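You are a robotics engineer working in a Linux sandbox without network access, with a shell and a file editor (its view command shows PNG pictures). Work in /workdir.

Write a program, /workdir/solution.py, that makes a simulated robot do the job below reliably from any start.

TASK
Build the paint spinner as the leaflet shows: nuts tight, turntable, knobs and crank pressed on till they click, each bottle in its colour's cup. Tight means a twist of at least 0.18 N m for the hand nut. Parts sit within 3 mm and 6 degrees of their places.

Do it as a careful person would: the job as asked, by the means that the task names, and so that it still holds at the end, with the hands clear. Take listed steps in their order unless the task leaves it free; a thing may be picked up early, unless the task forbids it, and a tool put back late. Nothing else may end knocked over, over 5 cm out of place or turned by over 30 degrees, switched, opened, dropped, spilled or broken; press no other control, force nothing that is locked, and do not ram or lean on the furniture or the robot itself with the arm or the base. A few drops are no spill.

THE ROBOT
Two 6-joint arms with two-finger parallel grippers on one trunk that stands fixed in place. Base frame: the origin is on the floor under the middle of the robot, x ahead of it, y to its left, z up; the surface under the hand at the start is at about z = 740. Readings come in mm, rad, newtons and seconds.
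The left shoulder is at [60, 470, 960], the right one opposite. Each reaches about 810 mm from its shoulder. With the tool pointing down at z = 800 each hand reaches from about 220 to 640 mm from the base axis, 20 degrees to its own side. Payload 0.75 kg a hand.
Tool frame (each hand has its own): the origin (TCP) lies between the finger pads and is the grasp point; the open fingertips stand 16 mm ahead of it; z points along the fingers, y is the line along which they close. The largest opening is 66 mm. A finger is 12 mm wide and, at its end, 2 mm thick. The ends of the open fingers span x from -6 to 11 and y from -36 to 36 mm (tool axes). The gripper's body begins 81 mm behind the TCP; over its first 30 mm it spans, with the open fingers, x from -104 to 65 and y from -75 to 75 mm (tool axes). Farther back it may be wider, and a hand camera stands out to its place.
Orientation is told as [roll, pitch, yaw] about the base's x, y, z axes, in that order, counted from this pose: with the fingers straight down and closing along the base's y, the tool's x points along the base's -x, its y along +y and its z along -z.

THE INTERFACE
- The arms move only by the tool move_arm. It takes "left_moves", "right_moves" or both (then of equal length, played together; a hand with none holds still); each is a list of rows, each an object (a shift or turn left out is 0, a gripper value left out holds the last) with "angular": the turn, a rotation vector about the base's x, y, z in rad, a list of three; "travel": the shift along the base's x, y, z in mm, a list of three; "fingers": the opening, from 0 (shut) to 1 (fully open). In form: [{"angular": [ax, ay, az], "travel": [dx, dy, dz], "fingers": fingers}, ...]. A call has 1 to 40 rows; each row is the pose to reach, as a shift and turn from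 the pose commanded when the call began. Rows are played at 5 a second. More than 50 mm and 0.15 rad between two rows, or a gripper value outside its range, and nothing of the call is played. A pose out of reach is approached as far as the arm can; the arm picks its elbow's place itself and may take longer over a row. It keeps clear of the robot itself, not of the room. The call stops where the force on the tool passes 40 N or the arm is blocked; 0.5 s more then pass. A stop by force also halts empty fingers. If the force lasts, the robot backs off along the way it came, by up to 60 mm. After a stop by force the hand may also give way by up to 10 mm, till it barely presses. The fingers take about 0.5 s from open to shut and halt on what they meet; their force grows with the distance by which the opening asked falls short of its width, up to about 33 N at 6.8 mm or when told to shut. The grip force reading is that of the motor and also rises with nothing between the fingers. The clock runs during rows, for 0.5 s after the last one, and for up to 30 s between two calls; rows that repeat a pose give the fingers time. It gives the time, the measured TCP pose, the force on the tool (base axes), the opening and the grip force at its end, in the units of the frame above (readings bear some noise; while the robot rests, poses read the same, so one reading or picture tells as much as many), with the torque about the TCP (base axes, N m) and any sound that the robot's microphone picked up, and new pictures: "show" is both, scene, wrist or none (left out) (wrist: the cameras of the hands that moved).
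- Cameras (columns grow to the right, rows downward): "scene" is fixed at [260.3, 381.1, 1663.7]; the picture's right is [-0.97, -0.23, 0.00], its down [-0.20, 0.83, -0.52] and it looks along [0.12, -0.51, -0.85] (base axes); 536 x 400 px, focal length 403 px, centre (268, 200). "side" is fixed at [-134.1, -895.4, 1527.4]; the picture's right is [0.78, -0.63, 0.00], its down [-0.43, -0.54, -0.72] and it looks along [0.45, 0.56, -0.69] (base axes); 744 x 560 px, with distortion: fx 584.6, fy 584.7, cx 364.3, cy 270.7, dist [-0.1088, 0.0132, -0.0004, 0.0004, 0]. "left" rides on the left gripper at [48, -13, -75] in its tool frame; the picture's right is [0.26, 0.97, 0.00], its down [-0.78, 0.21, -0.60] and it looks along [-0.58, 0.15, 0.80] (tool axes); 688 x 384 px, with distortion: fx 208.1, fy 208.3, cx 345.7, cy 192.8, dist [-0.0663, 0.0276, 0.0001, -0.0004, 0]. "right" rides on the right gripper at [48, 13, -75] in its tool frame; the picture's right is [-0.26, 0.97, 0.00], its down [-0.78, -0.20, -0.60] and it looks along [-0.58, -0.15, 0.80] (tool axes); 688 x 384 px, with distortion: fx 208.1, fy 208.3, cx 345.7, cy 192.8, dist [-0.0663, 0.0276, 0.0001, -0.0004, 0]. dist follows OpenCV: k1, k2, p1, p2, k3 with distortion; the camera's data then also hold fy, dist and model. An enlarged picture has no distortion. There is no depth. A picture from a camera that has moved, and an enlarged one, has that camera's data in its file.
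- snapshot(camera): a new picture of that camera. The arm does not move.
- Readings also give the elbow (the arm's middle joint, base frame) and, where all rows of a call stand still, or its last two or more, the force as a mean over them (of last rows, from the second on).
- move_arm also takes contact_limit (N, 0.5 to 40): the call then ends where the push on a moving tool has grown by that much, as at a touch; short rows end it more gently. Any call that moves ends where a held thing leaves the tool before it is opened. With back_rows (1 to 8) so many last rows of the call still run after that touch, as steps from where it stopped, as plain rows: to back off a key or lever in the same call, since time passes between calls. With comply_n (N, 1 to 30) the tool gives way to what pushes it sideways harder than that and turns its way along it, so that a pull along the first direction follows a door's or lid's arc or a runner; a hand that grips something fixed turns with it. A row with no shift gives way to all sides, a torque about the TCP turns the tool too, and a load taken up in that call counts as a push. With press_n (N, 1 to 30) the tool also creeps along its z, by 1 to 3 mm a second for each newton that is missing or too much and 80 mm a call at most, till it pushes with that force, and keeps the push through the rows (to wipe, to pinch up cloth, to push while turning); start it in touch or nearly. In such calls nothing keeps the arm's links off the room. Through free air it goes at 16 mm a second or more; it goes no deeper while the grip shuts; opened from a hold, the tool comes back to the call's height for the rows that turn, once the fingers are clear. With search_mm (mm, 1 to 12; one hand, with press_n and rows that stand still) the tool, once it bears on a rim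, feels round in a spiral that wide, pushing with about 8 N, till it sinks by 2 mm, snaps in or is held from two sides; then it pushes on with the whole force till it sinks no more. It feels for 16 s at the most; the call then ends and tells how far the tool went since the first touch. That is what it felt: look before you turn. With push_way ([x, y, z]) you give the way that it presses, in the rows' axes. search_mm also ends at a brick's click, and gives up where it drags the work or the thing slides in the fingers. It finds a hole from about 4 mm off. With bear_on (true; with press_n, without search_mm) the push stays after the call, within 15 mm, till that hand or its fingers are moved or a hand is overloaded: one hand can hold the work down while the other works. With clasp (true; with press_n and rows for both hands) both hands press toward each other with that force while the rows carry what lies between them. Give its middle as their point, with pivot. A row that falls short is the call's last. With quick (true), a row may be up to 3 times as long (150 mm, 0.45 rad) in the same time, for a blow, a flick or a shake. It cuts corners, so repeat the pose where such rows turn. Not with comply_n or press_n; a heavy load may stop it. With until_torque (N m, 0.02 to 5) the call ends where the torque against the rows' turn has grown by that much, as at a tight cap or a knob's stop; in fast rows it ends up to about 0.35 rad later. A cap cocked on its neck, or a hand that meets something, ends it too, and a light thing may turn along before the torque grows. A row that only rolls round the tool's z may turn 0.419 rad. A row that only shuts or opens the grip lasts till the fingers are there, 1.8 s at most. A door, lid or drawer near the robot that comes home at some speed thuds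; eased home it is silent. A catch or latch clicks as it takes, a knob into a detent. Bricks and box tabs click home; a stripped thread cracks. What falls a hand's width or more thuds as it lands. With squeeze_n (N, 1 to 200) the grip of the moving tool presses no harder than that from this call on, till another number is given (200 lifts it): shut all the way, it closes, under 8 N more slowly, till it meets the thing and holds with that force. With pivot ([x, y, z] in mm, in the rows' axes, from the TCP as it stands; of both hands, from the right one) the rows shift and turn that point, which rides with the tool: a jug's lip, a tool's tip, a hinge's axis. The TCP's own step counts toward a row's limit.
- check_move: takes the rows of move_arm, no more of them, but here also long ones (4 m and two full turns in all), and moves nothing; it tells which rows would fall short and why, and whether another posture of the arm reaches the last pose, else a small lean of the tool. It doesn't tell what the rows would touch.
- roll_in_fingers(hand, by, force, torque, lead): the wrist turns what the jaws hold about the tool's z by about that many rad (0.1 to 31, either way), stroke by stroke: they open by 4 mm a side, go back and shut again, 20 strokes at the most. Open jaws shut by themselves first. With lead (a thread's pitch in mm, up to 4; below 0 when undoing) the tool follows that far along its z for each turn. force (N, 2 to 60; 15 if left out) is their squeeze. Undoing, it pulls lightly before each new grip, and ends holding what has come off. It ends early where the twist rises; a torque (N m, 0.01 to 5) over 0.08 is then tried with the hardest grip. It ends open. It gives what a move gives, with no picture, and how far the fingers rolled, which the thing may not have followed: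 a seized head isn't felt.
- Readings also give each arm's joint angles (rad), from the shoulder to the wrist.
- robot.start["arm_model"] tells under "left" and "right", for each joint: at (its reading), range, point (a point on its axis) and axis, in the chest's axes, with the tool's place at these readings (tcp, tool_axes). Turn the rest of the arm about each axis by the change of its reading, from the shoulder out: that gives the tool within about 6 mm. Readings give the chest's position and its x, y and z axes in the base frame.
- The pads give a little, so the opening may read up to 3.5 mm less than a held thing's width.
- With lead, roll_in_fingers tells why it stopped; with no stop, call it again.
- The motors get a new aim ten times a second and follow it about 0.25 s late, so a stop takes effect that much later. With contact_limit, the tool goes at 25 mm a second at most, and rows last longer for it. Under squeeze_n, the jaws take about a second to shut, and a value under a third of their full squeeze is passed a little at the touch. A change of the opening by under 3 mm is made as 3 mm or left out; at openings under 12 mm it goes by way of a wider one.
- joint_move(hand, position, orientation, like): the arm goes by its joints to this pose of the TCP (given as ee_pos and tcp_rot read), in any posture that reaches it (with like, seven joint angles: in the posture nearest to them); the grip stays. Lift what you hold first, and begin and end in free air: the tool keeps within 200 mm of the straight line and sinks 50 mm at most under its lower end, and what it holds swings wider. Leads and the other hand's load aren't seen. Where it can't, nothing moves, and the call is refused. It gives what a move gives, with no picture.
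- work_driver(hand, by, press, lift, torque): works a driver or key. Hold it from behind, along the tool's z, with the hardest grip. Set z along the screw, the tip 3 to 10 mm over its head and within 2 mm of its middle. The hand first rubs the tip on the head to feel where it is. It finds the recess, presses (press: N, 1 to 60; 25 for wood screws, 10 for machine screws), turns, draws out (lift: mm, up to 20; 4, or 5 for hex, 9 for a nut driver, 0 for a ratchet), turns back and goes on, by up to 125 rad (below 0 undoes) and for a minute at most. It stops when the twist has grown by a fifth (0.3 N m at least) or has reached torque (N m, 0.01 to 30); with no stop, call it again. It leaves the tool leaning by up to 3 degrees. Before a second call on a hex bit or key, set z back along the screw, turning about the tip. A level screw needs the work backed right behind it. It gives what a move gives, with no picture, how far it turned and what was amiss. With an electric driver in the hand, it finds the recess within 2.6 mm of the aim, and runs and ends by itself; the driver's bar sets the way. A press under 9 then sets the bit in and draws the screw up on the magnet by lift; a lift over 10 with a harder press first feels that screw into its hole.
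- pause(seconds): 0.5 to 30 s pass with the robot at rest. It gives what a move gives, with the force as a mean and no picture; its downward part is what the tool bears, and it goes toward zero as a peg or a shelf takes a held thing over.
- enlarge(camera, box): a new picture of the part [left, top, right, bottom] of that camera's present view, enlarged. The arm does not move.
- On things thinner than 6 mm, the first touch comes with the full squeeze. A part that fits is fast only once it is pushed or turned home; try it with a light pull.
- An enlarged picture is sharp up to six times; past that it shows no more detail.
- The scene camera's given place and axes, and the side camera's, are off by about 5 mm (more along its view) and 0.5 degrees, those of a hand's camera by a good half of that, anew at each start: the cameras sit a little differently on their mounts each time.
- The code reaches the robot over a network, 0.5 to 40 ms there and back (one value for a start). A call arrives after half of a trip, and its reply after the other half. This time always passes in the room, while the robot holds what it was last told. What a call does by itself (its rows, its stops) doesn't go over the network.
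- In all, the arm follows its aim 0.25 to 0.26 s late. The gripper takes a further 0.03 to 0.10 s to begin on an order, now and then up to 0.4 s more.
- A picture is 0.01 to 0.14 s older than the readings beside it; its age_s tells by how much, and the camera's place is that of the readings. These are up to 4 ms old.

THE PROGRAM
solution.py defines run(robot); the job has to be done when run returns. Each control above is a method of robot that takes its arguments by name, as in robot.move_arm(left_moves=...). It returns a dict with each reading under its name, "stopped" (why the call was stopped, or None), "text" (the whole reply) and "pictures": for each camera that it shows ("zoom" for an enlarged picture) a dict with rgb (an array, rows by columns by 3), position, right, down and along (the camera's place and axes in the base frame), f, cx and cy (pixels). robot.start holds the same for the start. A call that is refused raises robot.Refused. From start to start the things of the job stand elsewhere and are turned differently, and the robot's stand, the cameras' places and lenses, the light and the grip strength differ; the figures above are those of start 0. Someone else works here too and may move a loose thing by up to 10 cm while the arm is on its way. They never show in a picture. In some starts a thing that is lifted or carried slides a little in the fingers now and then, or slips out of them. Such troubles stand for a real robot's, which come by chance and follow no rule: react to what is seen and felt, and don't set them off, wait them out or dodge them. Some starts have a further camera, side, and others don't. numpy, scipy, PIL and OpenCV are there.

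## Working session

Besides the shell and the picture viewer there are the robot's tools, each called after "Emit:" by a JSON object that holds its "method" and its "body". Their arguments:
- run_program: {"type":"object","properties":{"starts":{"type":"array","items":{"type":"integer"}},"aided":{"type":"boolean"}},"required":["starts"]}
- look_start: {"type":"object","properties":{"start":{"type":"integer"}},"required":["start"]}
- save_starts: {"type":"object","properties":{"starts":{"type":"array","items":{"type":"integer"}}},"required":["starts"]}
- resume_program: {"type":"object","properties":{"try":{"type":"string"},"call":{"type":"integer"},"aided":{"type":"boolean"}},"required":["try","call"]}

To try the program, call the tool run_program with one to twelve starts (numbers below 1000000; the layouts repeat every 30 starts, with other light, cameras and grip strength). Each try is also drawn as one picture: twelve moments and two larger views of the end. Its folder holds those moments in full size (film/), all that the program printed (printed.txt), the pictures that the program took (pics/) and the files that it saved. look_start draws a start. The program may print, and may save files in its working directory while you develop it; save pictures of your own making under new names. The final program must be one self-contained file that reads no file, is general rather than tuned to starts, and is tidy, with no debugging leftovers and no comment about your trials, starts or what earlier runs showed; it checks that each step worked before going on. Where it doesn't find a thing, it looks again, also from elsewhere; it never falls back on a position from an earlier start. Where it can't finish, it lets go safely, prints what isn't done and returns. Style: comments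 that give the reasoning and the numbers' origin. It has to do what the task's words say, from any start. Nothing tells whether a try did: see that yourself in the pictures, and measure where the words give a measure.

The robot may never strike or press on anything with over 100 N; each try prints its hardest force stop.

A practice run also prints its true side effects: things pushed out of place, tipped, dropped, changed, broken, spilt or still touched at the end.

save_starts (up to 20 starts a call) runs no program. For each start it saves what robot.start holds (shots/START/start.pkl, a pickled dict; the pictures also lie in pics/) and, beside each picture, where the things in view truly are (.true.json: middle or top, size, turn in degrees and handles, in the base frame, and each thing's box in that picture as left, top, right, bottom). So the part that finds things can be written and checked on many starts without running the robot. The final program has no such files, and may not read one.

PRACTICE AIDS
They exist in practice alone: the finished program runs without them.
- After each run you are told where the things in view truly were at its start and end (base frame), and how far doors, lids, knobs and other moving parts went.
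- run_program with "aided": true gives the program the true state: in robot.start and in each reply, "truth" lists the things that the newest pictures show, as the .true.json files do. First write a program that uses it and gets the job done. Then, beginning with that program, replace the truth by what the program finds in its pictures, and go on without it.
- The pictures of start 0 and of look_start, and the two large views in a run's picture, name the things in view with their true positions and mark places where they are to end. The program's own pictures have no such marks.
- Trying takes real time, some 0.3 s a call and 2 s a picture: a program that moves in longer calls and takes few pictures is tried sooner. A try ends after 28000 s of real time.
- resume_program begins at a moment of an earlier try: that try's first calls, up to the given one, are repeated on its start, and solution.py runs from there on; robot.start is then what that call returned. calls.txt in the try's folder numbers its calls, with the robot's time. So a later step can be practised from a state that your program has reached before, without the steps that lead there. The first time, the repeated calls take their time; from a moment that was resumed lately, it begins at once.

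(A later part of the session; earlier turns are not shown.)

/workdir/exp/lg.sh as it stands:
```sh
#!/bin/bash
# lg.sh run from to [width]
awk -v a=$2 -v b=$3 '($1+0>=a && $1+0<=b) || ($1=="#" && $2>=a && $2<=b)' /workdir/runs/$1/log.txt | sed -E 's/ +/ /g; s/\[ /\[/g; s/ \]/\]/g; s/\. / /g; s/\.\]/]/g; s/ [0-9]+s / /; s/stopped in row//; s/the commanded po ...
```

```bash
cd /workdir && for s in 39 53; do n=$(grep -E "fingers<grasp.* w0.0" runs/016_start$s/log.txt | head -1 | cut -d' ' -f1); exp/lg.sh 016_start$s $((n-8)) $((n+12)) 150 | grep -vE "travel|back_off"; echo; done; grep -E -B7 "blocked the fingers" runs/016_start36/log.txt | sed -E 's/ +/ /g' | cut -c1-150 | head -9
```

```text
# 423 see nut inspect 0.94 d [1.26 -0.47 1.62] [3.96 0.35 -5.72] at [350.39 0.97 744.2] tilt 1.48
# 423 plan nut 0.02 right 0.07 0.00 [0.86 -0.51 18] None
# 426 see nut grasp 0.89 d [0.01 -0.04 0.07] [0.17 1.39 -1.01] at [350.23 1.77 743.91] tilt 0.10
427 r approach<grasp r1 [2.7 4.6 0] p[352.4 3.1 794.2] F[-2 -4 1] M[-0.08 0.08 0.01] w37.0 g0 
428 r approach<grasp r5 [-3.7 -4.3 -14.4] p[350.6 1.4 783.7] F[1 1 2] M[-0.06 0.08 -0.01] w37.0 g0 
429 r grasp<take r7 [5.1 3.5 -17.8] p[351 2.5 762.2] F[-3 -4 1] M[-0.11 0.04 0.03] w37.0 g0 
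430 r fingers<grasp r1 [0 0 0] p[351.9 3.5 762.2] F[-3 -5 1] M[0.06 0 -0.01] w0.0 g25 {'squeeze_n': 25} 
431 r fingers<grasp r1 [0 0 0] p[351.9 3.5 762.2] F[-3 -4 1] M[0.03 0.02 0] w37.0 g0 
# 431 mishap wasn't between the fingers
# 436 see base find_base_again 0.90 d [-0.03 0.37 0.1] [-0.63 -0.27 0.21]
# 439 see nut inspect 0.07 d [0 0 0] [0 0 0] at [350.23 1.77 743.91] tilt 0.10

1 l swing_to<calibrate_arms r14 [-179.1 320.3 125.4] p[265 580.1 1114.6] F[2 1 2] M[0.06 -0.07 0.05] w66.0 g0 
2 r swing_to<find_base r13 [-17.2 348 86.4] p[352.8 -314.1 1112.4] F[2 1 1] M[-0.01 0.09 0.02] w66.0 g0 
4 r swing_to<calibrate_arms r11 [55.5 120.1 -150.1] p[406.6 -196.8 971] F[0 0 2] M[-0.06 0.06 0.02] w66.0 g0 
6 r swing_to<calibrate_arms r12 [1.6 91.9 28.1] p[411.8 -112.6 993.9] F[-3 -5 -2] M[0.09 -0.04 0.04] w66.0 g0 
8 r swing_to<calibrate_arms r12 [-72.1 -112.6 1.2] p[338.9 -221.3 988.9] F[3 3 1] M[-0.06 0.08 -0.07] w66.0 g0 
10 r swing_to<calibrate_arms r11 [106.1 40 102.1] p[445.5 -187.5 1093.1] F[-4 -3 -2] M[0.04 -0.08 -0.01] w66.0 g0 
12 r swing_to<calibrate_arms r27 [-19.7 -146.4 -98.5] p[418 -325.5 988.6] F[4 -0 0] M[-0.01 0.04 0.09] w66.0 g0 
# 94 found guard [641.42 296.67 765.13] 0.20
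# 94 found bridge [605.79 -513.88 754.95] 4.53
# 94 found dish [489.95 336.6 749.79] 0.45
# 94 found crank gear [710.65 -356.84 773.89] 0.41
# 94 found double gear [539.89 -346.25 761.7] 0.13
# 94 found turntable [611.84 120.48 751.69] 0.63
# 94 found knob [354.54 309.7 754.73] 15.08
# 94 found spindle [469.76 108.12 776.72] 0.42
# 94 found crank [440.6 -414.77 750.45] 1.54
# 94 found nut [431.31 -363.36 753.7] 3.18
# 94 found nut [343.7 200.29 747.97] 5.28
# 94 found blue bottle [585.58 -439.04 783.98] 0.82
# 94 found red bottle [799.41 -384.52 778.53] 1.45
# 94 found yellow bottle [636.42 -436.45 784.62] 0.32
# 94 found spacer [409.93 97.96 762.09] 3.38
# 94 found spacer [454.82 -289.65 764.02] 1.05
# 94 found grip [410.38 -492.66 749.4] 86.65
# 94 CHECKPOINT 0
# 99 see crank gear inspect 0.80 d [-0.03 0.45 0.03] [-0.24 0.78 0.99] at [710.57 -355.91 743.78] tilt 0.29
# 99 plan crank gear 0.85 right 0.11 30.00 [-4.13 0.17 47.16] None
# 102 see crank gear grasp 0.78 d [0.23 0.17 0.15] [-0.19 0.17 -0.1] at [710.4 -355.79 743.71] tilt 0.40
# 109 see crank gear check_load 0.63 d [0.39 -0.05 -0.03] [0.56 0.9 0.28] at [709.14 -356.19 767.88] tilt 0.98
# 113 see base see_host 0.90 d [0.04 0.21 0.09] [-1.72 0.51 0.01]
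# 114 see crank gear check_load 0.69 d [0.05 -0.09 -0.02] [0 -0.06 0.12] at [544.81 -56.86 809.19] tilt 0.39
# 117 see crank gear check_load 0.71 d [-0.07 0.2 -0.02] [-0.09 0.02 -0.07] at [642.47 -111.66 796.49] tilt 0.47
# 123 over [-0.55 2.08 35.78] [0.44 0.11 -0.16]
# 130 sunk -1.62 [0.2 0.39]
# 133 seen on seat 0.78 [-0.08 0.46 -0.47] [0.24 -0.12 -1.06] [0.78]
# 133 CHECKPOINT 1
# 136 see double gear inspect 0.93 d [0.17 0.36 -0.01] [0.66 0.48 -1.05] at [540.59 -345.78 744.3] tilt 0.28
# 136 plan double gear 0.86 right 0.08 20.00 [-2.77 2.09 39.97] None
# 139 see double gear grasp 0.88 d [0.3 0.03 0.11] [0.84 -0.2 -0.57] at [541.48 -346.03 743.76] tilt 0.35
# 149 see double gear check_load 0.74 d [0.06 -0.11 -0.15] [0.75 0.53 -0.35] at [541.12 -347.65 769.48] tilt 0.26
# 153 see base see_host 0.88 d [0.01 0.1 0.06] [0.16 -0.3 -0.43]
# 154 see double gear check_load 0.75 d [0.14 0.2 -0.06] [-0.09 -0.04 -0.01] at [539.97 -14.66 835.94] tilt 0.65
# 155 see crank gear meshing 0.72 d [-0.02 -0.11 -0.08] [-0.22 0.43 -0.35] at [642.1 -113.67 748.39] tilt 0.15
# 158 see double gear check_load 0.76 d [-0.11 -0 -0.06] [-0.01 -0.06 -0.01] at [586.12 -92.04 796.39] tilt 0.08
# 162 over [-0.67 -0.18 30.51] [-0.32 0.22 0.07]
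# 163 sunk 26.20 [-0.13 0.29]
# 164 searched -0.73
# 167 seen on seat 0.88 [-0.95 0.02 -0.55] [0.06 -0.03 -1.88] [0.88]
# 167 CHECKPOINT 2
# 172 see spindle inspect 0.82 d [-0.42 0.11 0.3] [-0.34 -1.01 -0.49] at [469.62 107.21 744.33] tilt 0.36
# 172 plan spindle 1.89 right 0.15 40.00 [-3.93 -4.08 50.3] None
# 177 see spindle grasp 0.81 d [0.15 0.02 -0.18] [-1.28 0.18 1.55] at [468.2 107.53 746.11] tilt 0.13
# 184 see spindle check_load 0.69 d [0.21 -0.02 0.23] [0.1 -0.11 0.47] at [466.9 107.02 772.24] tilt 0.17
# 189 see base see_host 0.92 d [-0.06 -0.04 -0.16] [-1.99 0.89 -1.03]
# 190 see spindle check_load 0.68 d [0.01 -0.06 0.11] [-0.02 -0.01 0.02] at [558.25 -89.97 789.44] tilt 0.11
# 191 see double gear meshing 0.81 d [0.05 0.06 -0] [-0.28 -0 -0.56] at [583.67 -92.81 748.25] tilt 0.14
# 194 see spindle check_load 0.68 d [-0.14 0.07 -0.1] [-0.01 -0.06 -0.05] at [525.93 -73.29 790.49] tilt 0.30
# 197 over [-0.13 -0.41 33.53] [-0.06 -0.38 0.4]
# 199 sunk 26.86 [0.75 1.4]
# 200 searched -0.56
# 203 seen on seat 0.73 [0.22 0.12 0.39] [0.16 0.06 -2.6] [0.73]
# 203 CHECKPOINT 3
# 208 see spacer inspect 0.97 d [0.84 -1.79 1.89] [-0.6 -0.57 2.05] at [409.35 96.4 747.28] tilt 3.24
# 208 plan spacer 0.50 left 0.04 20.00 [-0.01 0.09 27.16] None
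# 211 see spacer grasp 0.86 d [0.08 0.01 -0.54] [0.33 -0.46 -1.56] at [409.23 96.48 743.97] tilt 0.08
# 220 see spacer check_load 0.98 d [0.2 0.03 0] [-1.12 -0.02 -0.13] at [407.25 95.63 772.34] tilt 0.54
# 224 see base see_host 0.97 d [0.01 0.16 0.13] [2.44 -0.73 -2.29]
# 225 see spacer check_load 0.93 d [0.19 0.02 0] [0 0.13 -0.01] at [440.97 -40.36 836.16] tilt 0.47
# 228 see spacer check_load 0.95 d [0.08 0.05 0] [0.01 -0.02 -0.06] at [442.77 -40.83 819.29] tilt 0.08
# 230 over [-0.2 0.58 56.34] [0.24 -0.01 0.28]
# 233 sunk 38.29 [0.73 -0.31]
# 234 searched 0.02
# 237 seen on seat 0.96 [-0.03 -0.39 0.62] [0.18 0.11 0.01] [0.96]
# 237 CHECKPOINT 4
# 242 see spacer inspect 0.95 d [0.92 -3.87 -0.82] [0.6 0.2 0.77] at [455.13 -289.31 747.89] tilt 3.29
# 242 plan spacer 4.11 right 0.05 50.00 [0.8 8.9 32.8] None
# 245 see spacer grasp 0.85 d [0.09 -0.17 -1.15] [0.33 -2.41 -0.34] at [454.92 -291.96 745.47] tilt 0.17
# 251 see spacer check_load 0.61 d [0 -0.1 0] [0.86 -1.71 -0.97] at [456.26 -293.51 773.39] tilt 0.29
# 255 see base see_host 0.92 d [-0.12 0.22 -0.18] [0.87 0.88 2.58]
# 256 see spacer check_load 0.75 d [0.06 0.03 -0] [0.21 0.08 -0.06] at [646.33 -235.82 834.56] tilt 0.48
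# 259 see spacer check_load 0.85 d [-0.03 0.1 0.28] [-1.33 -0.58 0.75] at [702.51 -135.18 823.6] tilt 0.46
# 265 over [0.45 -1.32 59.68] [0.15 0.16 -0.55]
# 267 sunk 54.31 [3.45 0.27]
# 268 searched 51.95
# 269 searched -1.88
# 272 seen on seat 0.67 [-1.31 1.08 0.79] [0.05 0.32 -0.06] [0.67]
# 272 CHECKPOINT 5
# 275 see bridge inspect 0.99 d [3.42 1.2 -0.26] [-1.46 2.22 4.4] at [604.44 -512.12 753.37] tilt 1.01
# 275 plan bridge 6.13 right 0.07 30.00 [-5.38 0 14.23] None
# 278 see bridge grasp 0.94 d [0.21 0.06 0.06] [0.65 1.07 0.23] at [605.04 -510.96 753.71] tilt 0.24
# 287 see bridge check_load 0.88 d [0.45 -0.1 -0.05] [-1.13 -0.29 0.42] at [603.99 -511.96 782.76] tilt 0.65
# 291 see base see_host 1.00 d [0.06 -0.24 0.16] [-0.67 -1.83 -0.3]
# 292 see bridge check_load 0.88 d [0.13 0.05 -0.06] [-0.12 0.11 0.16] at [472.95 -142.17 871.58] tilt 0.30
# 295 see bridge check_load 0.88 d [0.06 -0.07 -0.03] [0.02 -0.02 -0.02] at [571.61 -87.53 830.75] tilt 0.27
# 301 over [-0.99 0.67 32.55] [0.08 0.37 0.42]
# 306 sunk 20.08 [1.76 0.13]
# 307 searched 12.47
# 308 searched -2.73
# 311 seen on seat 0.87 [-1.15 -1.01 -0.05] [0.11 -0.16 0.09] [0.87]
# 311 CHECKPOINT 6
# 316 see nut inspect 0.92 d [3.83 -3.11 0.87] [1.13 0.87 -1.3] at [344.55 200.53 739.25] tilt 1.39
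# 316 plan nut 0.99 left 0.05 20.00 [2.31 -0 19.77] None
# 319 see nut grasp 0.84 d [0 -0.04 -0.06] [0.59 0.95 -1.41] at [344.76 201.87 738.31] tilt 0.08
# 328 see nut check_load 0.88 d [-0.08 0.07 0.02] [-1.77 0.68 -1.18] at [342.78 203.06 763.85] tilt 0.23
# 332 see base see_host 0.89 d [0.04 -0.02 0.09] [-0.56 0.73 -2.61]
# 333 see nut check_load 0.76 d [-1.68 -1.59 -0.32] [0.79 -0.77 -0.69] at [443.21 -44.02 836.14] tilt 2.59
# 336 see nut check_load 0.76 d [0.02 0.15 -3.68] [-0.28 0.18 0.33] at [440.25 -42.02 819.43] tilt 0.20
# 342 over [2.68 -1.65 22.79] [-0.94 -0.52 -0.06]
# 344 sunk 13.64 [-0.51 -0.95]
# 345 searched 3.93
# 348 seen on seat 0.79 [0.14 1.19 -0.64] [-0.08 -0.03 3.72] [0.79]
# 348 strokes right 0.00 [0 0 19.5] 9.76 5.16
# 355 see base see_host 0.88 d [0.4 -0.65 -0.52] [-1.9 -2.09 0.99]
# 356 see nut tighten 0.87 d [-0 0.1 0.43] [0.22 0.18 0.53] at [440.52 -43.11 794.27] tilt 0.64
# 358 see base tighten 0.86 d [-0.01 -0.01 -0.05] [-1.17 0.4 0.34]
# 363 gripped [-0.91 -0.57 -1.33] 25.30
# 364 stroke 2.18 -0.30 24.80 [2.55 0.08 -1.17] [-1.1 -1.1 3.7]
# 368 see base tighten 0.73 d [0.34 1.73 1.7] [-1.74 -1.89 5.9]
# 372 gripped [0.01 1.58 2.11] 24.80
# 386 wrench 0.40 [0 0 0 0.04 0.04 0.08 0.03 0.06 0.05 0.07 0.07 0.03 0 0.01 0.07 -0.01 0.03]
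# 391 see base tighten 0.94 d [-0.19 -1.73 0.93] [-1.79 -1.9 -5.85]
# 395 gripped [-0.36 -0.03 -2.63] 25.30
# 396 stroke 6.78 0.10 24.80 [1.21 -0.02 -0.1] [3.9 1.8 10]
# 401 see base tighten 0.92 d [-0.2 0.09 -0.54] [-0.11 -1.3 0.13]
# 406 gripped [0.2 -0.19 -0.37] 25.20
# 407 stroke 11.38 0.01 25.20 [-0.04 -0.02 -0.97] [0.1 0.2 1.6]
# 412 see base tighten 0.95 d [-0.01 -0.07 0.13] [0.15 0.38 -0.11]
# 415 gripped [0.35 0.01 -1.79] 25.70
# 416 stroke 12.65 -0.05 24.50 [1.81 -4.23 0.29] [-1.7 -1.4 5.4]
# 420 see base tighten 0.83 d [-0.32 0.16 0.43] [-1.1 1.14 0.09]
# 425 gripped [1.22 -0.8 -0.02] 24.10
# 439 wrench 0.40 [0 0 0 0.06 0.04 0.08 0.06 0.04 0.06 0.07 -0.01 0.03 0.02 0.02 0.06 0.01 0.03]
# 444 see base tighten 0.90 d [0.27 -0.01 -0.31] [0.26 -0.77 -0.02]
# 449 gripped [-1.94 -0.14 -1.91] 25.20
# 450 stroke 17.25 0.11 24.80 [3.12 -1.41 0.09] [3.1 -1.3 7]
# 455 see base tighten 0.91 d [-0.1 -0.03 0.02] [0.06 0.25 -0.05]
# 460 gripped [-1.26 -0.56 -1.35] 25.50
# 461 stroke 20.70 -0.06 25.00 [3.17 -0.57 0.19] [1.5 0.4 2.5]
# 465 see base tighten 0.86 d [-0.12 -0.03 0.41] [-0.41 0.78 0.28]
# 469 gripped [1.37 -1.53 -0.22] 24.30
# 483 wrench 0.40 [0 0 0 0.03 0.03 -0.02 0.04 0.04 0.05 0.02 0.05 0.04 0.06 0.03 0.04 0.04 0.02]
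# 488 see base tighten 0.89 d [0.4 -0.09 -0.53] [0.18 -1.62 -0.18]
# 492 gripped [-0.57 -0.16 -1.21] 25.50
# 493 stroke 23.57 -0.06 24.70 [1.26 0.09 0.03] [1.3 1.2 3.4]
# 497 see base tighten 0.83 d [-0.38 0.36 0.58] [-0.18 1.26 0.44]
# 500 gripped [0.96 -1.24 0.45] 24.50
# 514 wrench 0.40 [0 0 0 0.07 0.06 0.01 0.05 0.06 0.02 0.09 0.07 0.03 0.07 0.02 0.05 0.04 0.03]
# 519 see base tighten 0.90 d [0.51 -0.39 -0.53] [0.56 -1.33 -0.59]
# 523 gripped [-1.17 0.35 -0.96] 25.80
# 524 stroke 25.18 -0.12 24.80 [1.95 -5.02 -0.04] [-1.6 -1.8 7.8]
# 528 see base tighten 0.82 d [-0.69 0.37 0.42] [-0.87 1.67 0.33]
# 531 gripped [1.68 -0.5 -1.22] 24.10
# 546 wrench 0.42 [0 0 0 0.06 0.08 0.08 0.09 0.09 0.1 0.04 0.08 0.1 0.13 0.13 0.13 0.08 0.09 0.12]
# 551 see base tighten 0.83 d [0.06 -0.16 -0.05] [0.27 0.42 0.05]
# 554 gripped [0.29 -3.05 -1.12] 24.10
# 569 wrench 0.43 [0 0 0 0.05 0.04 0.07 0.06 0.08 0.05 0.1 0.05 0.1 0.11 0.1 0.08 0.09 0.09 0.08]
# 574 see base tighten 0.80 d [0.08 0.06 0.06] [0.31 0.24 -0.16]
# 577 gripped [1.72 0.09 -1] 24.70
# 591 wrench 0.40 [0 0 0 -0 0.07 0.07 0.09 0.03 0.06 0.08 0.06 0.06 0.05 0.06 0.05 0.05 0.05]
# 596 see base tighten 0.90 d [0.17 -0.16 -0.45] [-0.32 -1.16 0.11]
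# 600 gripped [1.36 -0.84 0.54] 25.30
# 601 stroke 28.98 -0.02 24.80 [-1.28 0.46 -1.08] [-1.1 -1.1 3.7]
# 605 see base tighten 0.81 d [-0.12 0.04 0.41] [-0.21 0.79 0.06]
# 608 gripped [1.16 -1.29 -0.74] 24.50
# 624 wrench 0.41 [0 0 0 0.08 0.09 0.07 0.11 0.08 0.1 0.12 0.09 0.12 0.08 0.17 0.17 0.2 0.19 0.14 0.14]
# 629 see base tighten 0.80 d [-0.13 0.08 -0.13] [0.37 -0.29 -0.26]
# 634 gripped [0.09 -2.22 -0.54] 24.10
# 649 wrench 0.42 [0 0 0 0.06 0.1 0.07 0.09 0.07 0.1 0.1 0.1 0.06 0.03 0.07 0.1 0.12 0.13 0.06]
# 654 see base tighten 0.81 d [0.05 -0.05 0.03] [-0.34 0.43 0.15]
# 660 gripped [0.58 -2.09 -0.57] 24.10
# 674 wrench 0.40 [0 0 0 0.03 0.02 0.07 0.08 0.04 0.05 0.06 0.04 0.07 0.05 0.06 0.11 0.1 0.08]
# 679 see base tighten 0.92 d [0.15 -0.02 -0.19] [0.15 -0.93 -0.13]
# 684 gripped [-0.31 -0.53 0.68] 25.50
# 685 stroke 31.16 -0.08 24.80 [0.76 -0.73 -0.96] [2.1 1.3 7.2]
# 689 see base tighten 0.82 d [-0.03 0.14 0.24] [0.58 0.45 -0.17]
# 694 gripped [0.36 -0.72 -0.49] 24.80
# 713 wrench 0.41 [0 0 0 0.12 0.1 0.16 0.15 0.17 0.12 0.16 0.15 0.14 0.18 0.19 0.17 0.18 0.23 0.18 0.19 0.25 0.22 0.19]
# 718 see base tighten 0.82 d [-0.03 -0.1 0.07] [-0.9 0.04 0.18]
# 723 gripped [1.17 -0.82 -0.26] 24.30
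# 738 wrench 0.41 [0 0 0 0.05 0.07 0.07 0.08 0.06 0.04 0.03 0.05 0.09 0.13 0.14 0.15 0.13 0.14 0.13]
# 743 see base tighten 0.80 d [-0.17 0.1 -0.14] [0.23 0.45 0.07]
# 746 gripped [1.65 0.34 -0.35] 24.30
# 760 wrench 0.40 [0 0 0 0.07 0.01 0.03 0.03 0.01 0.05 0.08 0.01 0.03 0.04 0.05 0.07 0.06 0.03]
# 765 see base tighten 0.91 d [0.29 -0.17 -0.27] [-0.05 -0.93 -0.12]
# 769 gripped [-0.04 -0.39 -0.31] 25.50
# 770 stroke 32.89 -0.09 25.70 [0.75 -0.97 0.07] [-1.7 -2.4 6.4]
# 774 see base tighten 0.81 d [-0.27 0.08 0.27] [0.02 0.82 0.13]
# 777 gripped [0.47 -2.07 -0.16] 24.10
# 791 wrench 0.40 [0 0 0 0.06 0.07 0.06 0.07 0.07 0.07 0.07 0.04 0.06 0.06 0.06 0.05 0.08 0.11]
# 796 see base tighten 0.94 d [0.15 0.02 -0.65] [0.16 -1.54 -0.13]
# 800 gripped [-2.24 -0.63 -0.29] 25.50
# 801 stroke 33.58 -0.19 24.80 [-2.06 3.95 0.16] [0.4 0.5 -1.3]
# 805 see base tighten 0.86 d [-0 0.16 0.7] [-0.3 1.16 0.3]
# 811 gripped [1.11 -0.27 3.51] 24.80
# 835 wrench 0.41 [0 0 0 0.2 0.23 0.21 0.23 0.17 0.21 0.2 0.08 0.13 0.18 0.15 0.16 0.23 0.21 0.28 0.29 0.27 0.23 0.27 0.24 0.29 0.27 0.28 0.3]
# 838 Traceback (most recent call last):
 File "solution.py", line 2380, in drive
 try: job.carry_out(step)
 ~~~~~~~~~~~~~^^^^^^
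 File "solution.py", line 2289, in carry_out
 self.persist(step.kind, lambda: self.tighten(part, step))
 ~~~~~~~~~~~~^^^^^^^^^^^^^^^^^^^^^^^^^^^^^^^^^^^^^^^^^^^^^
 File "solution.py", line 2256, in persist
 return action()
 File "solution.py", line 2289, in <lambda>
 self.persist(step.kind, lambda: self.tighten(part, step))
 ~~~~~~~~~~~~^^^^^^^^^^^^
 File "solution.py", line 2199, in tighten
 raise Failure("the nut doesn't get tight")
<run_path>.Failure: the nut doesn't get tight

# 838 CHECKPOINT 7
# 841 see nut inspect 0.96 d [-2.55 -1.57 0.26] [0.02 -0.75 -0.69] at [431.26 -363.7 745.57] tilt 1.26
# 841 plan nut 2.47 right 0.06 40.00 [3.19 6.53 20.72] None
# 844 see nut grasp 0.85 d [-0.08 -0.03 -0.06] [0.55 -0.74 -0.05] at [431.41 -364.6 745.9] tilt 0.09
# 853 see nut check_load 0.51 d [-0.25 0.15 7.5] [0.38 0.34 -0.49] at [432.32 -365.07 772.07] tilt 0.69
# 857 see base see_host 0.95 d [0.18 0.25 0.05] [2.46 1.69 0.5]
< truncated lines 230-432 >
...1 0.32] [-5.5 -5.7 1.5]
# 1464 see base tighten 0.91 d [0.03 0.01 0.22] [-0.17 -0 -0.1]
# 1469 gripped [1.63 1.7 3.94] 24.80
# 1470 stroke 46.08 0.18 25.50 [0.27 -2.62 -0.15] [-7.2 -5.8 0.6]
# 1474 see base tighten 0.92 d [-0.02 0.02 -0.03] [0.31 -0.07 -0.04]
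# 1477 gripped [0.54 0.85 1.14] 24.80
# 1478 stroke 46.38 -0.03 25.20 [-0.74 -0.91 0.36] [-3.8 -1.6 -4.1]
# 1482 see base tighten 0.81 d [-0.3 -0.09 -0] [-1.19 -0.6 0.69]
# 1485 gripped [0.45 -0.3 0.53] 24.50
# 1501 wrench 0.42 [0 0 0 0.16 0.01 0.16 0.22 0.01 0.11 0.08 0.07 0.09 0.07 0.05 0.14 0.12 0.05 0.13 0.11]
# 1506 see base tighten 0.81 d [0.1 0 -0.03] [0.41 0.25 0.08]
# 1509 gripped [0.71 0.14 4.14] 24.50
# 1534 wrench 0.40 [0 0 0 0.29 0.38 0.22 0.3 0.31 0.22 0.26 0.18 0.23 0.18 0.3 0.24 0.12 0.19 0.21 0.25 0.14 0.15 0.1 0.24 0.17 0.26 0.3 0.27 0.36]
# 1539 see base tighten 0.78 d [-0.01 0.04 -0] [0.17 -0.06 0.13]
# 1544 gripped [0.99 0.3 2.83] 24.50
# 1568 wrench 0.41 [0 0 0 0.28 0.28 0.23 0.28 0.16 0.21 0.17 0.28 0.23 0.17 0.25 0.23 0.27 0.17 0.26 0.2 0.2 0.09 0.15 0.27 0.1 0.27 0.29 0.38]
# 1573 see base tighten 0.79 d [-0.09 -0.11 0.14] [-0.49 -0.72 0.09]
# 1578 gripped [-0.53 -0.91 0.36] 24.50
# 1601 wrench 0.41 [0 0 0 0.38 0.21 0.23 0.25 0.34 0.3 0.27 0.33 0.29 0.27 0.32 0.28 0.25 0.1 0.03 0.05 0.13 0.08 0.03 0.12 0.12 0.13 0.16]
# 1605 see base tighten 0.97 d [0.19 -0.02 -0.5] [1.3 0.55 -0.78]
# 1605 CHECKPOINT 8
# 1610 see guard inspect 0.98 d [-0.03 0.14 0] [-0.82 -0.24 -0.26] at [640.67 296.46 742.87] tilt 0.06
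# 1610 plan guard 0.95 left 0.02 31.33 [-71.57 -10.14 36.07] None
# 1613 see guard grasp 0.97 d [0.07 -0.17 -0.01] [-0.6 0.96 -0.36] at [640.04 297.41 742.61] tilt 0.19
# 1621 see guard check_load 0.99 d [-0.13 0.16 -0.26] [-1.04 -0.56 0.9] at [636.28 297.92 765.37] tilt 1.01
# 1625 see base see_host 0.96 d [-0.3 0.01 0.02] [0.18 -0.07 -1.32]
# 1625 see bridge see_rider 0.92 d [0.02 -0 0.04] [-0.05 0.09 0.15] at [565.21 -92.41 781.92] tilt 0.27
# 1626 see guard check_load 0.83 d [0.28 -0.02 0.03] [0.05 0.08 -0.49] at [444.65 -118.69 869.58] tilt 0.73
# 1629 see guard check_load 0.86 d [0.07 -0.02 -0.03] [-0.05 0.09 -0.01] at [520.64 -76.6 832.34] tilt 0.85
# 1635 over [-0.65 0.39 30.17] [0.17 -0.23 0.06]
# 1639 see guard check_load 0.86 d [0.16 -0.06 -0.12] [-0.15 0.36 0.15] at [519.5 -77.75 795.54] tilt 0.57
# 1640 see spindle see_rider 0.70 d [-0.03 -0.01 13.5] [-0.28 0.36 -0.06] at [522.13 -77.89 747.94] tilt 0.32
# 1640 collar [2.68 0.26 -1.66] [2.75 1.65 0] [3 6.85 6.2]
# 1647 sunk -0.46 [0.29 0.53]
# 1648 see guard check_load 0.85 d [-0.7 0.04 0.16] [0.34 -0.52 0.6] at [522.33 -77.57 787.91] tilt 0.76
# 1649 see spindle see_rider 0.73 d [-0.05 -0.08 -9] [0.15 0.22 0.11] at [522.27 -77.67 748.05] tilt 0.32
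# 1649 collar [-0.01 0.05 6.04] [-0.43 -5.3 0] [0 0.19 6.2]
# 1652 seen on seat 0.85 [0.1 -0.19 -0.2] [0.18 -0.13 0.04] [0.85]
# 1652 CHECKPOINT 9
# 1655 see turntable inspect 0.93 d [0.09 0.18 -0.01] [-0.92 0.65 2.53] at [611 121.05 743.88] tilt 0.44
# 1655 plan turntable 1.90 left 0.12 40.00 [-6.57 -0.45 21.9] None
# 1658 see turntable grasp 0.95 d [0.04 -0.16 3.15] [0.24 0.22 0.46] at [611.02 121.43 744.67] tilt 0.24
# 1665 see turntable check_load 0.97 d [-0.22 -0.27 -0.05] [0.93 -2.97 0.53] at [610.67 119.11 768.77] tilt 0.19
# 1670 see base see_host 0.84 d [0.29 -0.2 0.27] [1.21 -0.71 -0.59]
# 1670 see spindle see_rider 0.89 d [-0 -0.08 -0] [-0.87 -0.52 0.22] at [522.5 -79.09 747.67] tilt 0.20
# 1671 see turntable check_load 0.95 d [0.18 0.35 -0] [-0.08 0.1 -0.1] at [420.92 -134.95 845.03] tilt 0.49
# 1675 see turntable check_load 0.91 d [-0.24 -0.16 -0] [-0.18 0.03 0.3] at [519.87 -78.08 829.13] tilt 0.22
# 1679 over [0.01 0.59 12.48] [0.1 -0.11 -0.11]
# 1682 sunk 10.52 [0.03 -2.18]
# 1683 searched 1.74
# 1690 pressed [2.29 -2 33.92] 1
# 1699 seen on seat 0.89 [0.04 0.18 0.73] [-0.36 -0.16 -0.08] [0.89]
# 1699 CHECKPOINT 10
# 1703 see dish inspect 0.91 d [-0.41 -0.11 -0.02] [1.21 -1.08 0.93] at [491.16 335.57 743.72] tilt 0.13
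# 1703 plan dish 0.46 left 0.04 45.00 [-4.26 -59.14 18.99] None
# 1707 see dish grasp 0.93 d [0.22 -0.17 0.04] [-1.99 1.88 -1.12] at [489.08 337.42 742.72] tilt 0.31
# 1714 see dish check_load 0.98 d [2.15 0.22 -0.22] [0.7 0.27 1.63] at [490.5 337.93 771.79] tilt 2.31
# 1719 see base see_host 0.92 d [0.09 0.04 -0.15] [-0.24 0.95 -0.18]
# 1719 see turntable see_rider 0.91 d [-0.18 -0.17 -0] [0.26 -0.29 0.21] at [522.51 -78.41 801.76] tilt 0.26
# 1720 see dish check_load 0.82 d [0.08 0.15 -0.01] [-0.21 0.07 -0.02] at [502.09 -108.89 881.39] tilt 11.93
# 1723 see dish check_load 0.77 d [0.01 -0.01 0.02] [0.13 0.02 -0.07] at [523.29 -79.39 836.7] tilt 12.30
# 1726 over [0.04 0.31 12.35] [0.17 -0.06 -0.16]
# 1730 see dish check_load 0.88 d [-0.19 -0.1 0.02] [-0.26 0.13 0.44] at [522.12 -78.41 814.57] tilt 11.63
# 1733 seen on seat 0.91 [0.7 -0.69 -0.29] [-0.49 -0.03 -0.07] [0.91 0.86 0.47 0.18]
# 1733 CHECKPOINT 11
# 1737 see knob inspect 0.96 d [0.3 -0.85 1.51] [0.52 0.33 -1.46] at [357.97 309.89 742.38] tilt 15.91
# 1737 plan knob 3.56 left 15.91 20.00 [3.85 -1.13 20.59] [373.99 10 740]
# 1740 see knob grasp 0.96 d [0 0.04 -0.94] [-0.11 -0.05 -0.05] at [357.87 309.83 742.33] tilt 15.88
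# 1747 see knob check_load 0.98 d [0.07 0.19 0.02] [2.4 -0.87 0.43] at [361.45 310.57 770.47] tilt 15.94
# 1763 see knob inspect 0.96 d [0.79 -0.3 0.06] [-6.85 4.91 1.38] at [368.59 14.38 738.89] tilt 0.41
# 1763 plan knob 0.37 right 0.10 10.00 [0.02 -0.42 20.65] None
# 1766 see knob grasp 0.97 d [0.05 0.02 0.94] [-1.66 -1.66 -0.01] at [366.87 12.64 738.92] tilt 0.12
# 1772 mishap wasn't between the fingers
# 1777 see base find_base_again 0.89 d [0.08 0.11 -0.04] [-0.6 -1.24 0.48]
# 1780 see knob inspect 0.95 d [0.14 -0.33 -0] [-0.59 2.51 0.11] at [366.27 15.15 739.03] tilt 0.47
# 1780 plan knob 2.09 left 0.10 40.00 [5.44 -1.83 20.9] None
# 1785 see knob grasp 0.84 d [-0.03 -0.02 -0.63] [0.11 0.23 -1.04] at [366.32 15.33 737.98] tilt 0.12
# 1794 see knob check_load 0.73 d [-0.06 0.16 0] [1.32 -1.39 0.21] at [366.76 15.46 764.36] tilt 0.86
# 1798 see base see_host 0.84 d [0.06 0.1 0.47] [0.48 1.73 -0.37]
# 1798 see turntable see_rider 0.00 d [0 0 0] [0 0 0] at [522.41 -78.35 802.07] tilt 0.27
# 1799 see knob check_load 0.52 d [-0.22 -0.06 -0] [1.12 -0.54 0.01] at [581.71 18.54 885.58] tilt 0.52
# 1802 see knob check_load 0.66 d [-0.46 -0.66 -0.3] [-1.12 0.53 0.25] at [522.72 -76.3 843.54] tilt 0.74
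# 1808 over [-0.34 -0.04 14.65] [0.47 0.31 0.07]
# 1812 sunk 1.52 [0.06 -0.4]
# 1819 pressed [-0.19 0.37 31.59] 2
# 1828 seen on seat 0.95 [-0.15 -0.1 -0.33] [-0.08 -0.1 -0.02] [0.95]
# 1828 CHECKPOINT 12
# 1833 see crank inspect 0.85 d [1.34 0.09 0.91] [-0.12 1.9 3.64] at [452.11 -408.56 743.26] tilt 1.34
# 1833 plan crank 7.64 right 0.05 0.00 [-1 0 17.5] [422.34 -337.02 746]
# 1836 see crank grasp 0.83 d [-0.06 0.02 -1.04] [-1.08 0.33 -1.02] at [450.71 -408.42 743.59] tilt 0.05
# 1845 see crank check_load 0.74 d [-1.68 3.33 7.42] [-0.57 -0.09 -0.66] at [450.52 -409.26 771.31] tilt 3.45
# 1856 see crank inspect 0.87 d [-2.35 1.14 0.9] [2.72 -0.71 -0.32] at [426.84 -337.33 743.61] tilt 2.41
# 1856 plan crank 5.13 right 0.02 40.00 [-8.11 0 17.61] None
# 1859 see crank grasp 0.84 d [0.06 -0.03 1.02] [-2.84 -2.58 -0.73] at [423.86 -339.54 743.62] tilt 0.05
# 1866 see crank check_load 0.87 d [0.34 0.8 0.87] [0.11 -0.24 -1.05] at [423.61 -340.11 770.59] tilt 0.74
# 1871 see base see_host 0.88 d [0.05 0.03 -0.31] [-1.41 -0.02 1.38]
# 1871 see crank gear see_rider 0.75 d [-0.17 -0.03 2.9] [-0.09 -0.19 -0.52] at [635 -115.47 748.11] tilt 0.10
# 1872 see crank check_load 0.71 d [-1.42 -0.91 0.25] [0.37 -0.39 -0.51] at [675.66 -177.39 838.86] tilt 1.46
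# 1875 see crank check_load 0.70 d [-0.88 0.06 0.25] [0.03 -0.38 0.4] at [639.03 -117.44 833.55] tilt 0.66
# 1877 over [-0.43 0.15 8.25] [0.08 0.41 -0.11]
# 1878 sunk 7.73 [0.8 2.14]
# 1879 searched 3.93
# 1886 pressed [-1.47 2.48 28.43] 0
# 1892 seen on seat 0.32 [0.97 -0.71 -0.56] [0.07 0.29 -0.07] [0.32]
# 1895 see base height_seen 0.96 d [-0.19 0.09 -0.08] [0.48 -0.9 -0.09]
# 1896 seen on seat 0.31 [-1.23 -0.89 -1.44] [0.01 -0.14 2.05] [0.31 0.18 0.14 0.2]
# 1896 mishap isn't on its seat
# 1899 see base find_base_again 0.87 d [0.1 -0.22 -0.05] [0.62 -0.56 -0.38]
# 1902 see crank inspect 0.45 d [0 0 0] [0 0 0] at [637.33 -114.42 790.59] tilt 0.39
# 2016 Traceback (most recent call last):
 File "solution.py", line 2380, in drive
 try: job.carry_out(step)
 ~~~~~~~~~~~~~^^^^^^
 File "solution.py", line 2286, in carry_out
 self.persist(step.kind, fit_part)
 ~~~~~~~~~~~~^^^^^^^^^^^^^^^^^^^^^
 File "solution.py", line 2256, in persist
 return action()
 File "solution.py", line 2280, in fit_part
 self.fetch(step, part, avoid)
 ~~~~~~~~~~^^^^^^^^^^^^^^^^^^^
 File "solution.py", line 2204, in fetch
 self.locate(part)
 ~~~~~~~~~~~^^^^^^
 File "solution.py", line 1751, in locate
 raise Failure(f"the {part.kind} wasn't found")
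<run_path>.Failure: the crank wasn't found

# 2016 CHECKPOINT 13
# 2016 Traceback (most recent call last):
 File "solution.py", line 2380, in drive
 try: job.carry_out(step)
 ~~~~~~~~~~~~~^^^^^^
 File "solution.py", line 2275, in carry_out
 part, avoid, last = self.choose(step), [], None
 ~~~~~~~~~~~^^^^^^
 File "solution.py", line 2264, in choose
 seat = apply(self.fitted[step.host].M, step.seat)
 ~~~~~~~~~~~^^^^^^^^^^^
KeyError: 'crank'

# 2016 CHECKPOINT 14
# 2021 see blue bottle inspect 0.94 d [0.59 0.41 0.08] [5.1 -3.4 -1.61] at [591.15 -442.69 744.87] tilt 0.38
# 2021 plan blue bottle 1.02 right 0.19 30.00 [-0.46 -0.43 37.1] None
# 2024 see blue bottle grasp 0.90 d [0.06 0.05 2.66] [0.58 1 -0.77] at [591.68 -441.75 743.86] tilt 0.21
# 2033 see blue bottle check_load 0.78 d [-0.25 0.33 0.19] [1.36 -1.38 -0.17] at [593 -443.99 772.59] tilt 0.59
# 2038 see base see_host 0.95 d [0.02 0.17 0.15] [-0.46 0.66 0.46]
# 2039 see blue bottle check_load 0.71 d [-0.02 0.21 0] [-0.32 -0.08 0.02] at [587.48 -158.25 822.27] tilt 0.61
# 2042 see blue bottle check_load 0.68 d [0.05 0.19 -0] [0.05 0.14 -0.12] at [666.46 -204.01 782.12] tilt 0.39
# 2048 over [-1.14 0.51 20.5] [0.08 -0.18 0.11]
# 2051 sunk 15.96 [1.09 0.41]
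# 2052 searched 8.68
# 2055 seen on seat 0.15 [-1.34 -1.48 1.19] [-0.39 -0.27 -0.06] [0.15 0.09 0.08 0.05]
# 2058 see base height_seen 0.87 d [-0.27 -0.1 -0.17] [0.61 0.01 -0.62]
# 2059 seen on seat 0.14 [0.24 -0.7 -0.21] [0.19 0.03 -0.04] [0.14 0.08 0.05 0.07 0.07 0.05 0.06]
# 2059 mishap isn't on its seat
# 2062 see base find_base_again 0.86 d [0.28 -0.06 0.12] [-0.44 -1.13 -0.27]
# 2065 see blue bottle inspect 0.28 d [0 0 0] [0 0 0] at [668.93 -203.94 757.47] tilt 0.79
# 2179 Traceback (most recent call last):
 File "solution.py", line 2380, in drive
 try: job.carry_out(step)
 ~~~~~~~~~~~~~^^^^^^
 File "solution.py", line 2286, in carry_out
 self.persist(step.kind, fit_part)
 ~~~~~~~~~~~~^^^^^^^^^^^^^^^^^^^^^
 File "solution.py", line 2256, in persist
 return action()
 File "solution.py", line 2280, in fit_part
 self.fetch(step, part, avoid)
 ~~~~~~~~~~^^^^^^^^^^^^^^^^^^^
 File "solution.py", line 2204, in fetch
 self.locate(part)
 ~~~~~~~~~~~^^^^^^
 File "solution.py", line 1751, in locate
 raise Failure(f"the {part.kind} wasn't found")
<run_path>.Failure: the blue bottle wasn't found

# 2179 CHECKPOINT 15
# 2184 see yellow bottle inspect 0.94 d [0.03 -0.15 -0] [4.26 -3.93 -1.65] at [640.86 -440.3 745.46] tilt 0.47
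# 2184 plan yellow bottle 0.34 right 0.19 20.00 [-0.09 -0 37.16] None
# 2187 see yellow bottle grasp 0.86 d [0.04 -0.02 0.8] [1.11 0.25 -1.07] at [641.96 -440.08 743.91] tilt 0.23
# 2194 see yellow bottle check_load 0.76 d [0.05 0.85 0.01] [0.35 -0.57 -0.86] at [640.14 -441.13 767.9] tilt 1.30
# 2199 see base see_host 0.90 d [-0.16 0.19 0.09] [-0.64 0.37 -0.67]
# 2200 see yellow bottle check_load 0.65 d [-0.07 0.04 0] [-0.13 -0.1 0.12] at [626.08 -143.43 821.96] tilt 0.16
# 2203 see yellow bottle check_load 0.61 d [-0.04 0.28 0] [-0.09 0.01 0.04] at [628.12 -191.17 783.68] tilt 0.24
# 2205 over [0.76 0.07 21.85] [0.03 -0.39 0.18]
# 2209 sunk 2.89 [0.59 0.17]
# 2212 seen on seat 0.62 [0.18 0.28 -0.25] [0.02 0.23 0] [0.62 0.61]
# 2212 CHECKPOINT 16
# 2215 see red bottle inspect 0.95 d [-0.06 2.09 0.12] [2 1.06 -2.88] at [802.36 -383.32 738.16] tilt 0.66
# 2215 mishap is out of reach
# 2220 see base find_base_again 0.83 d [0.19 -0.13 -0.02] [0.81 -0.34 0.37]
# 2223 see red bottle inspect 0.94 d [-0.04 0.66 0.03] [0.62 0.26 -0.76] at [802.76 -383.14 737.9] tilt 0.74
# 2223 mishap is out of reach
# 2228 see base find_base_again 0.83 d [0 -0.06 -0.07] [0.29 -0.35 -0.23]
# 2231 see red bottle inspect 0.94 d [-0 0.72 0.02] [-0.03 0.29 -0.81] at [802.5 -382.96 737.68] tilt 0.78
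# 2231 mishap is out of reach
# 2236 see base find_base_again 0.84 d [-0.02 0.02 0.04] [-0.12 0.34 0.19]
# 2239 see red bottle inspect 0.95 d [-0.03 0.65 0.02] [-0.07 -0.12 -0.31] at [802.18 -383.14 738.01] tilt 0.71
# 2239 mishap is out of reach
# 2244 see base find_base_again 0.84 d [-0 0.04 0] [-0.07 -0.04 0.07]
# 2247 see red bottle inspect 0.92 d [-0.01 0.54 0.01] [0.67 -0.01 -1.26] at [802.55 -383.22 737.29] tilt 0.60
# 2247 mishap is out of reach
# 2252 see base find_base_again 0.82 d [-0.01 -0 -0.01] [-0.22 -0 -0.18]
# 2255 see red bottle inspect 0.94 d [0.06 0.67 0.01] [0.1 0.18 -0.33] at [802.22 -383.13 737.58] tilt 0.74
# 2255 mishap is out of reach
# 2260 see base find_base_again 0.84 d [-0.01 -0.07 -0.03] [0.32 -0.14 0.21]
# 2263 see red bottle inspect 0.91 d [0.02 0.29 0.01] [1.24 0.26 -0.44] at [803.12 -382.97 737.71] tilt 0.37
# 2263 mishap is out of reach
# 2268 see base find_base_again 0.85 d [0.02 0.03 0.01] [0.13 -0.04 -0.08]
# 2271 see red bottle inspect 0.94 d [-0.02 0.8 0.03] [-0.26 -0.17 -0.41] at [802.51 -383.24 737.7] tilt 0.82
# 2271 mishap is out of reach
# 2271 Traceback (most recent call last):
 File "solution.py", line 2380, in drive
 try: job.carry_out(step)
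 ~~~~~~~~~~~~~^^^^^^
 File "solution.py", line 2286, in carry_out
 self.persist(step.kind, fit_part)
 ~~~~~~~~~~~~^^^^^^^^^^^^^^^^^^^^^
 File "solution.py", line 2260, in persist
 raise failure
<run_path>.Failure: the red bottle: is out of reach


957 1623s r travel<grasp r5 [ -1.4 4.1 -82.7] p[ 688.3 -582.3 796.6] F[ 1. -1. 2.] M[ 0. 0.09 -0.02] w25.7 g0 
# 958 1623s see grip grasp 0.76 d [-0.1 0.03 -0.5 ] [-2.39 3. -1.03] at [ 702.76 -601.59 750.22] tilt 89.77
959 1624s r approach<grasp r1 [-0.9 3.7 -6.7] p[ 686.9 -579.1 789. ] F[-0. 0. 2.] M[0.01 0. 0.02] w25.7 g0 
960 1625s r approach<grasp r5 [ 8.3 -1.6 -4.3] p[ 691.4 -579.8 778.8] F[-6. 1. 2.] M[-0.02 0.07 0.02] w25.7 g0 
961 1626s r approach<grasp r1 [-1.8 1.4 32.2] p[ 688.3 -578.8 787.5] F[ 7. -0. -1.] M[-0.02 0. 0.05] w25.7 g0 
962 1627s r approach<grasp r5 [ 0.6 -3.9 -29.4] p[ 692.3 -578.8 782.9] F[-7. 1. 1.] M[-0.03 -0.08 0.04] w25.7 g0 
963 1629s r grasp<take r7 [ 8.7 -4.7 -22.3] p[ 701.1 -582.9 765.2] F[-11. 2. 7.] M[ 0. 0.06 -0.03] w25.7 g1 
# 963 1629s mishap blocked the fingers
--
```

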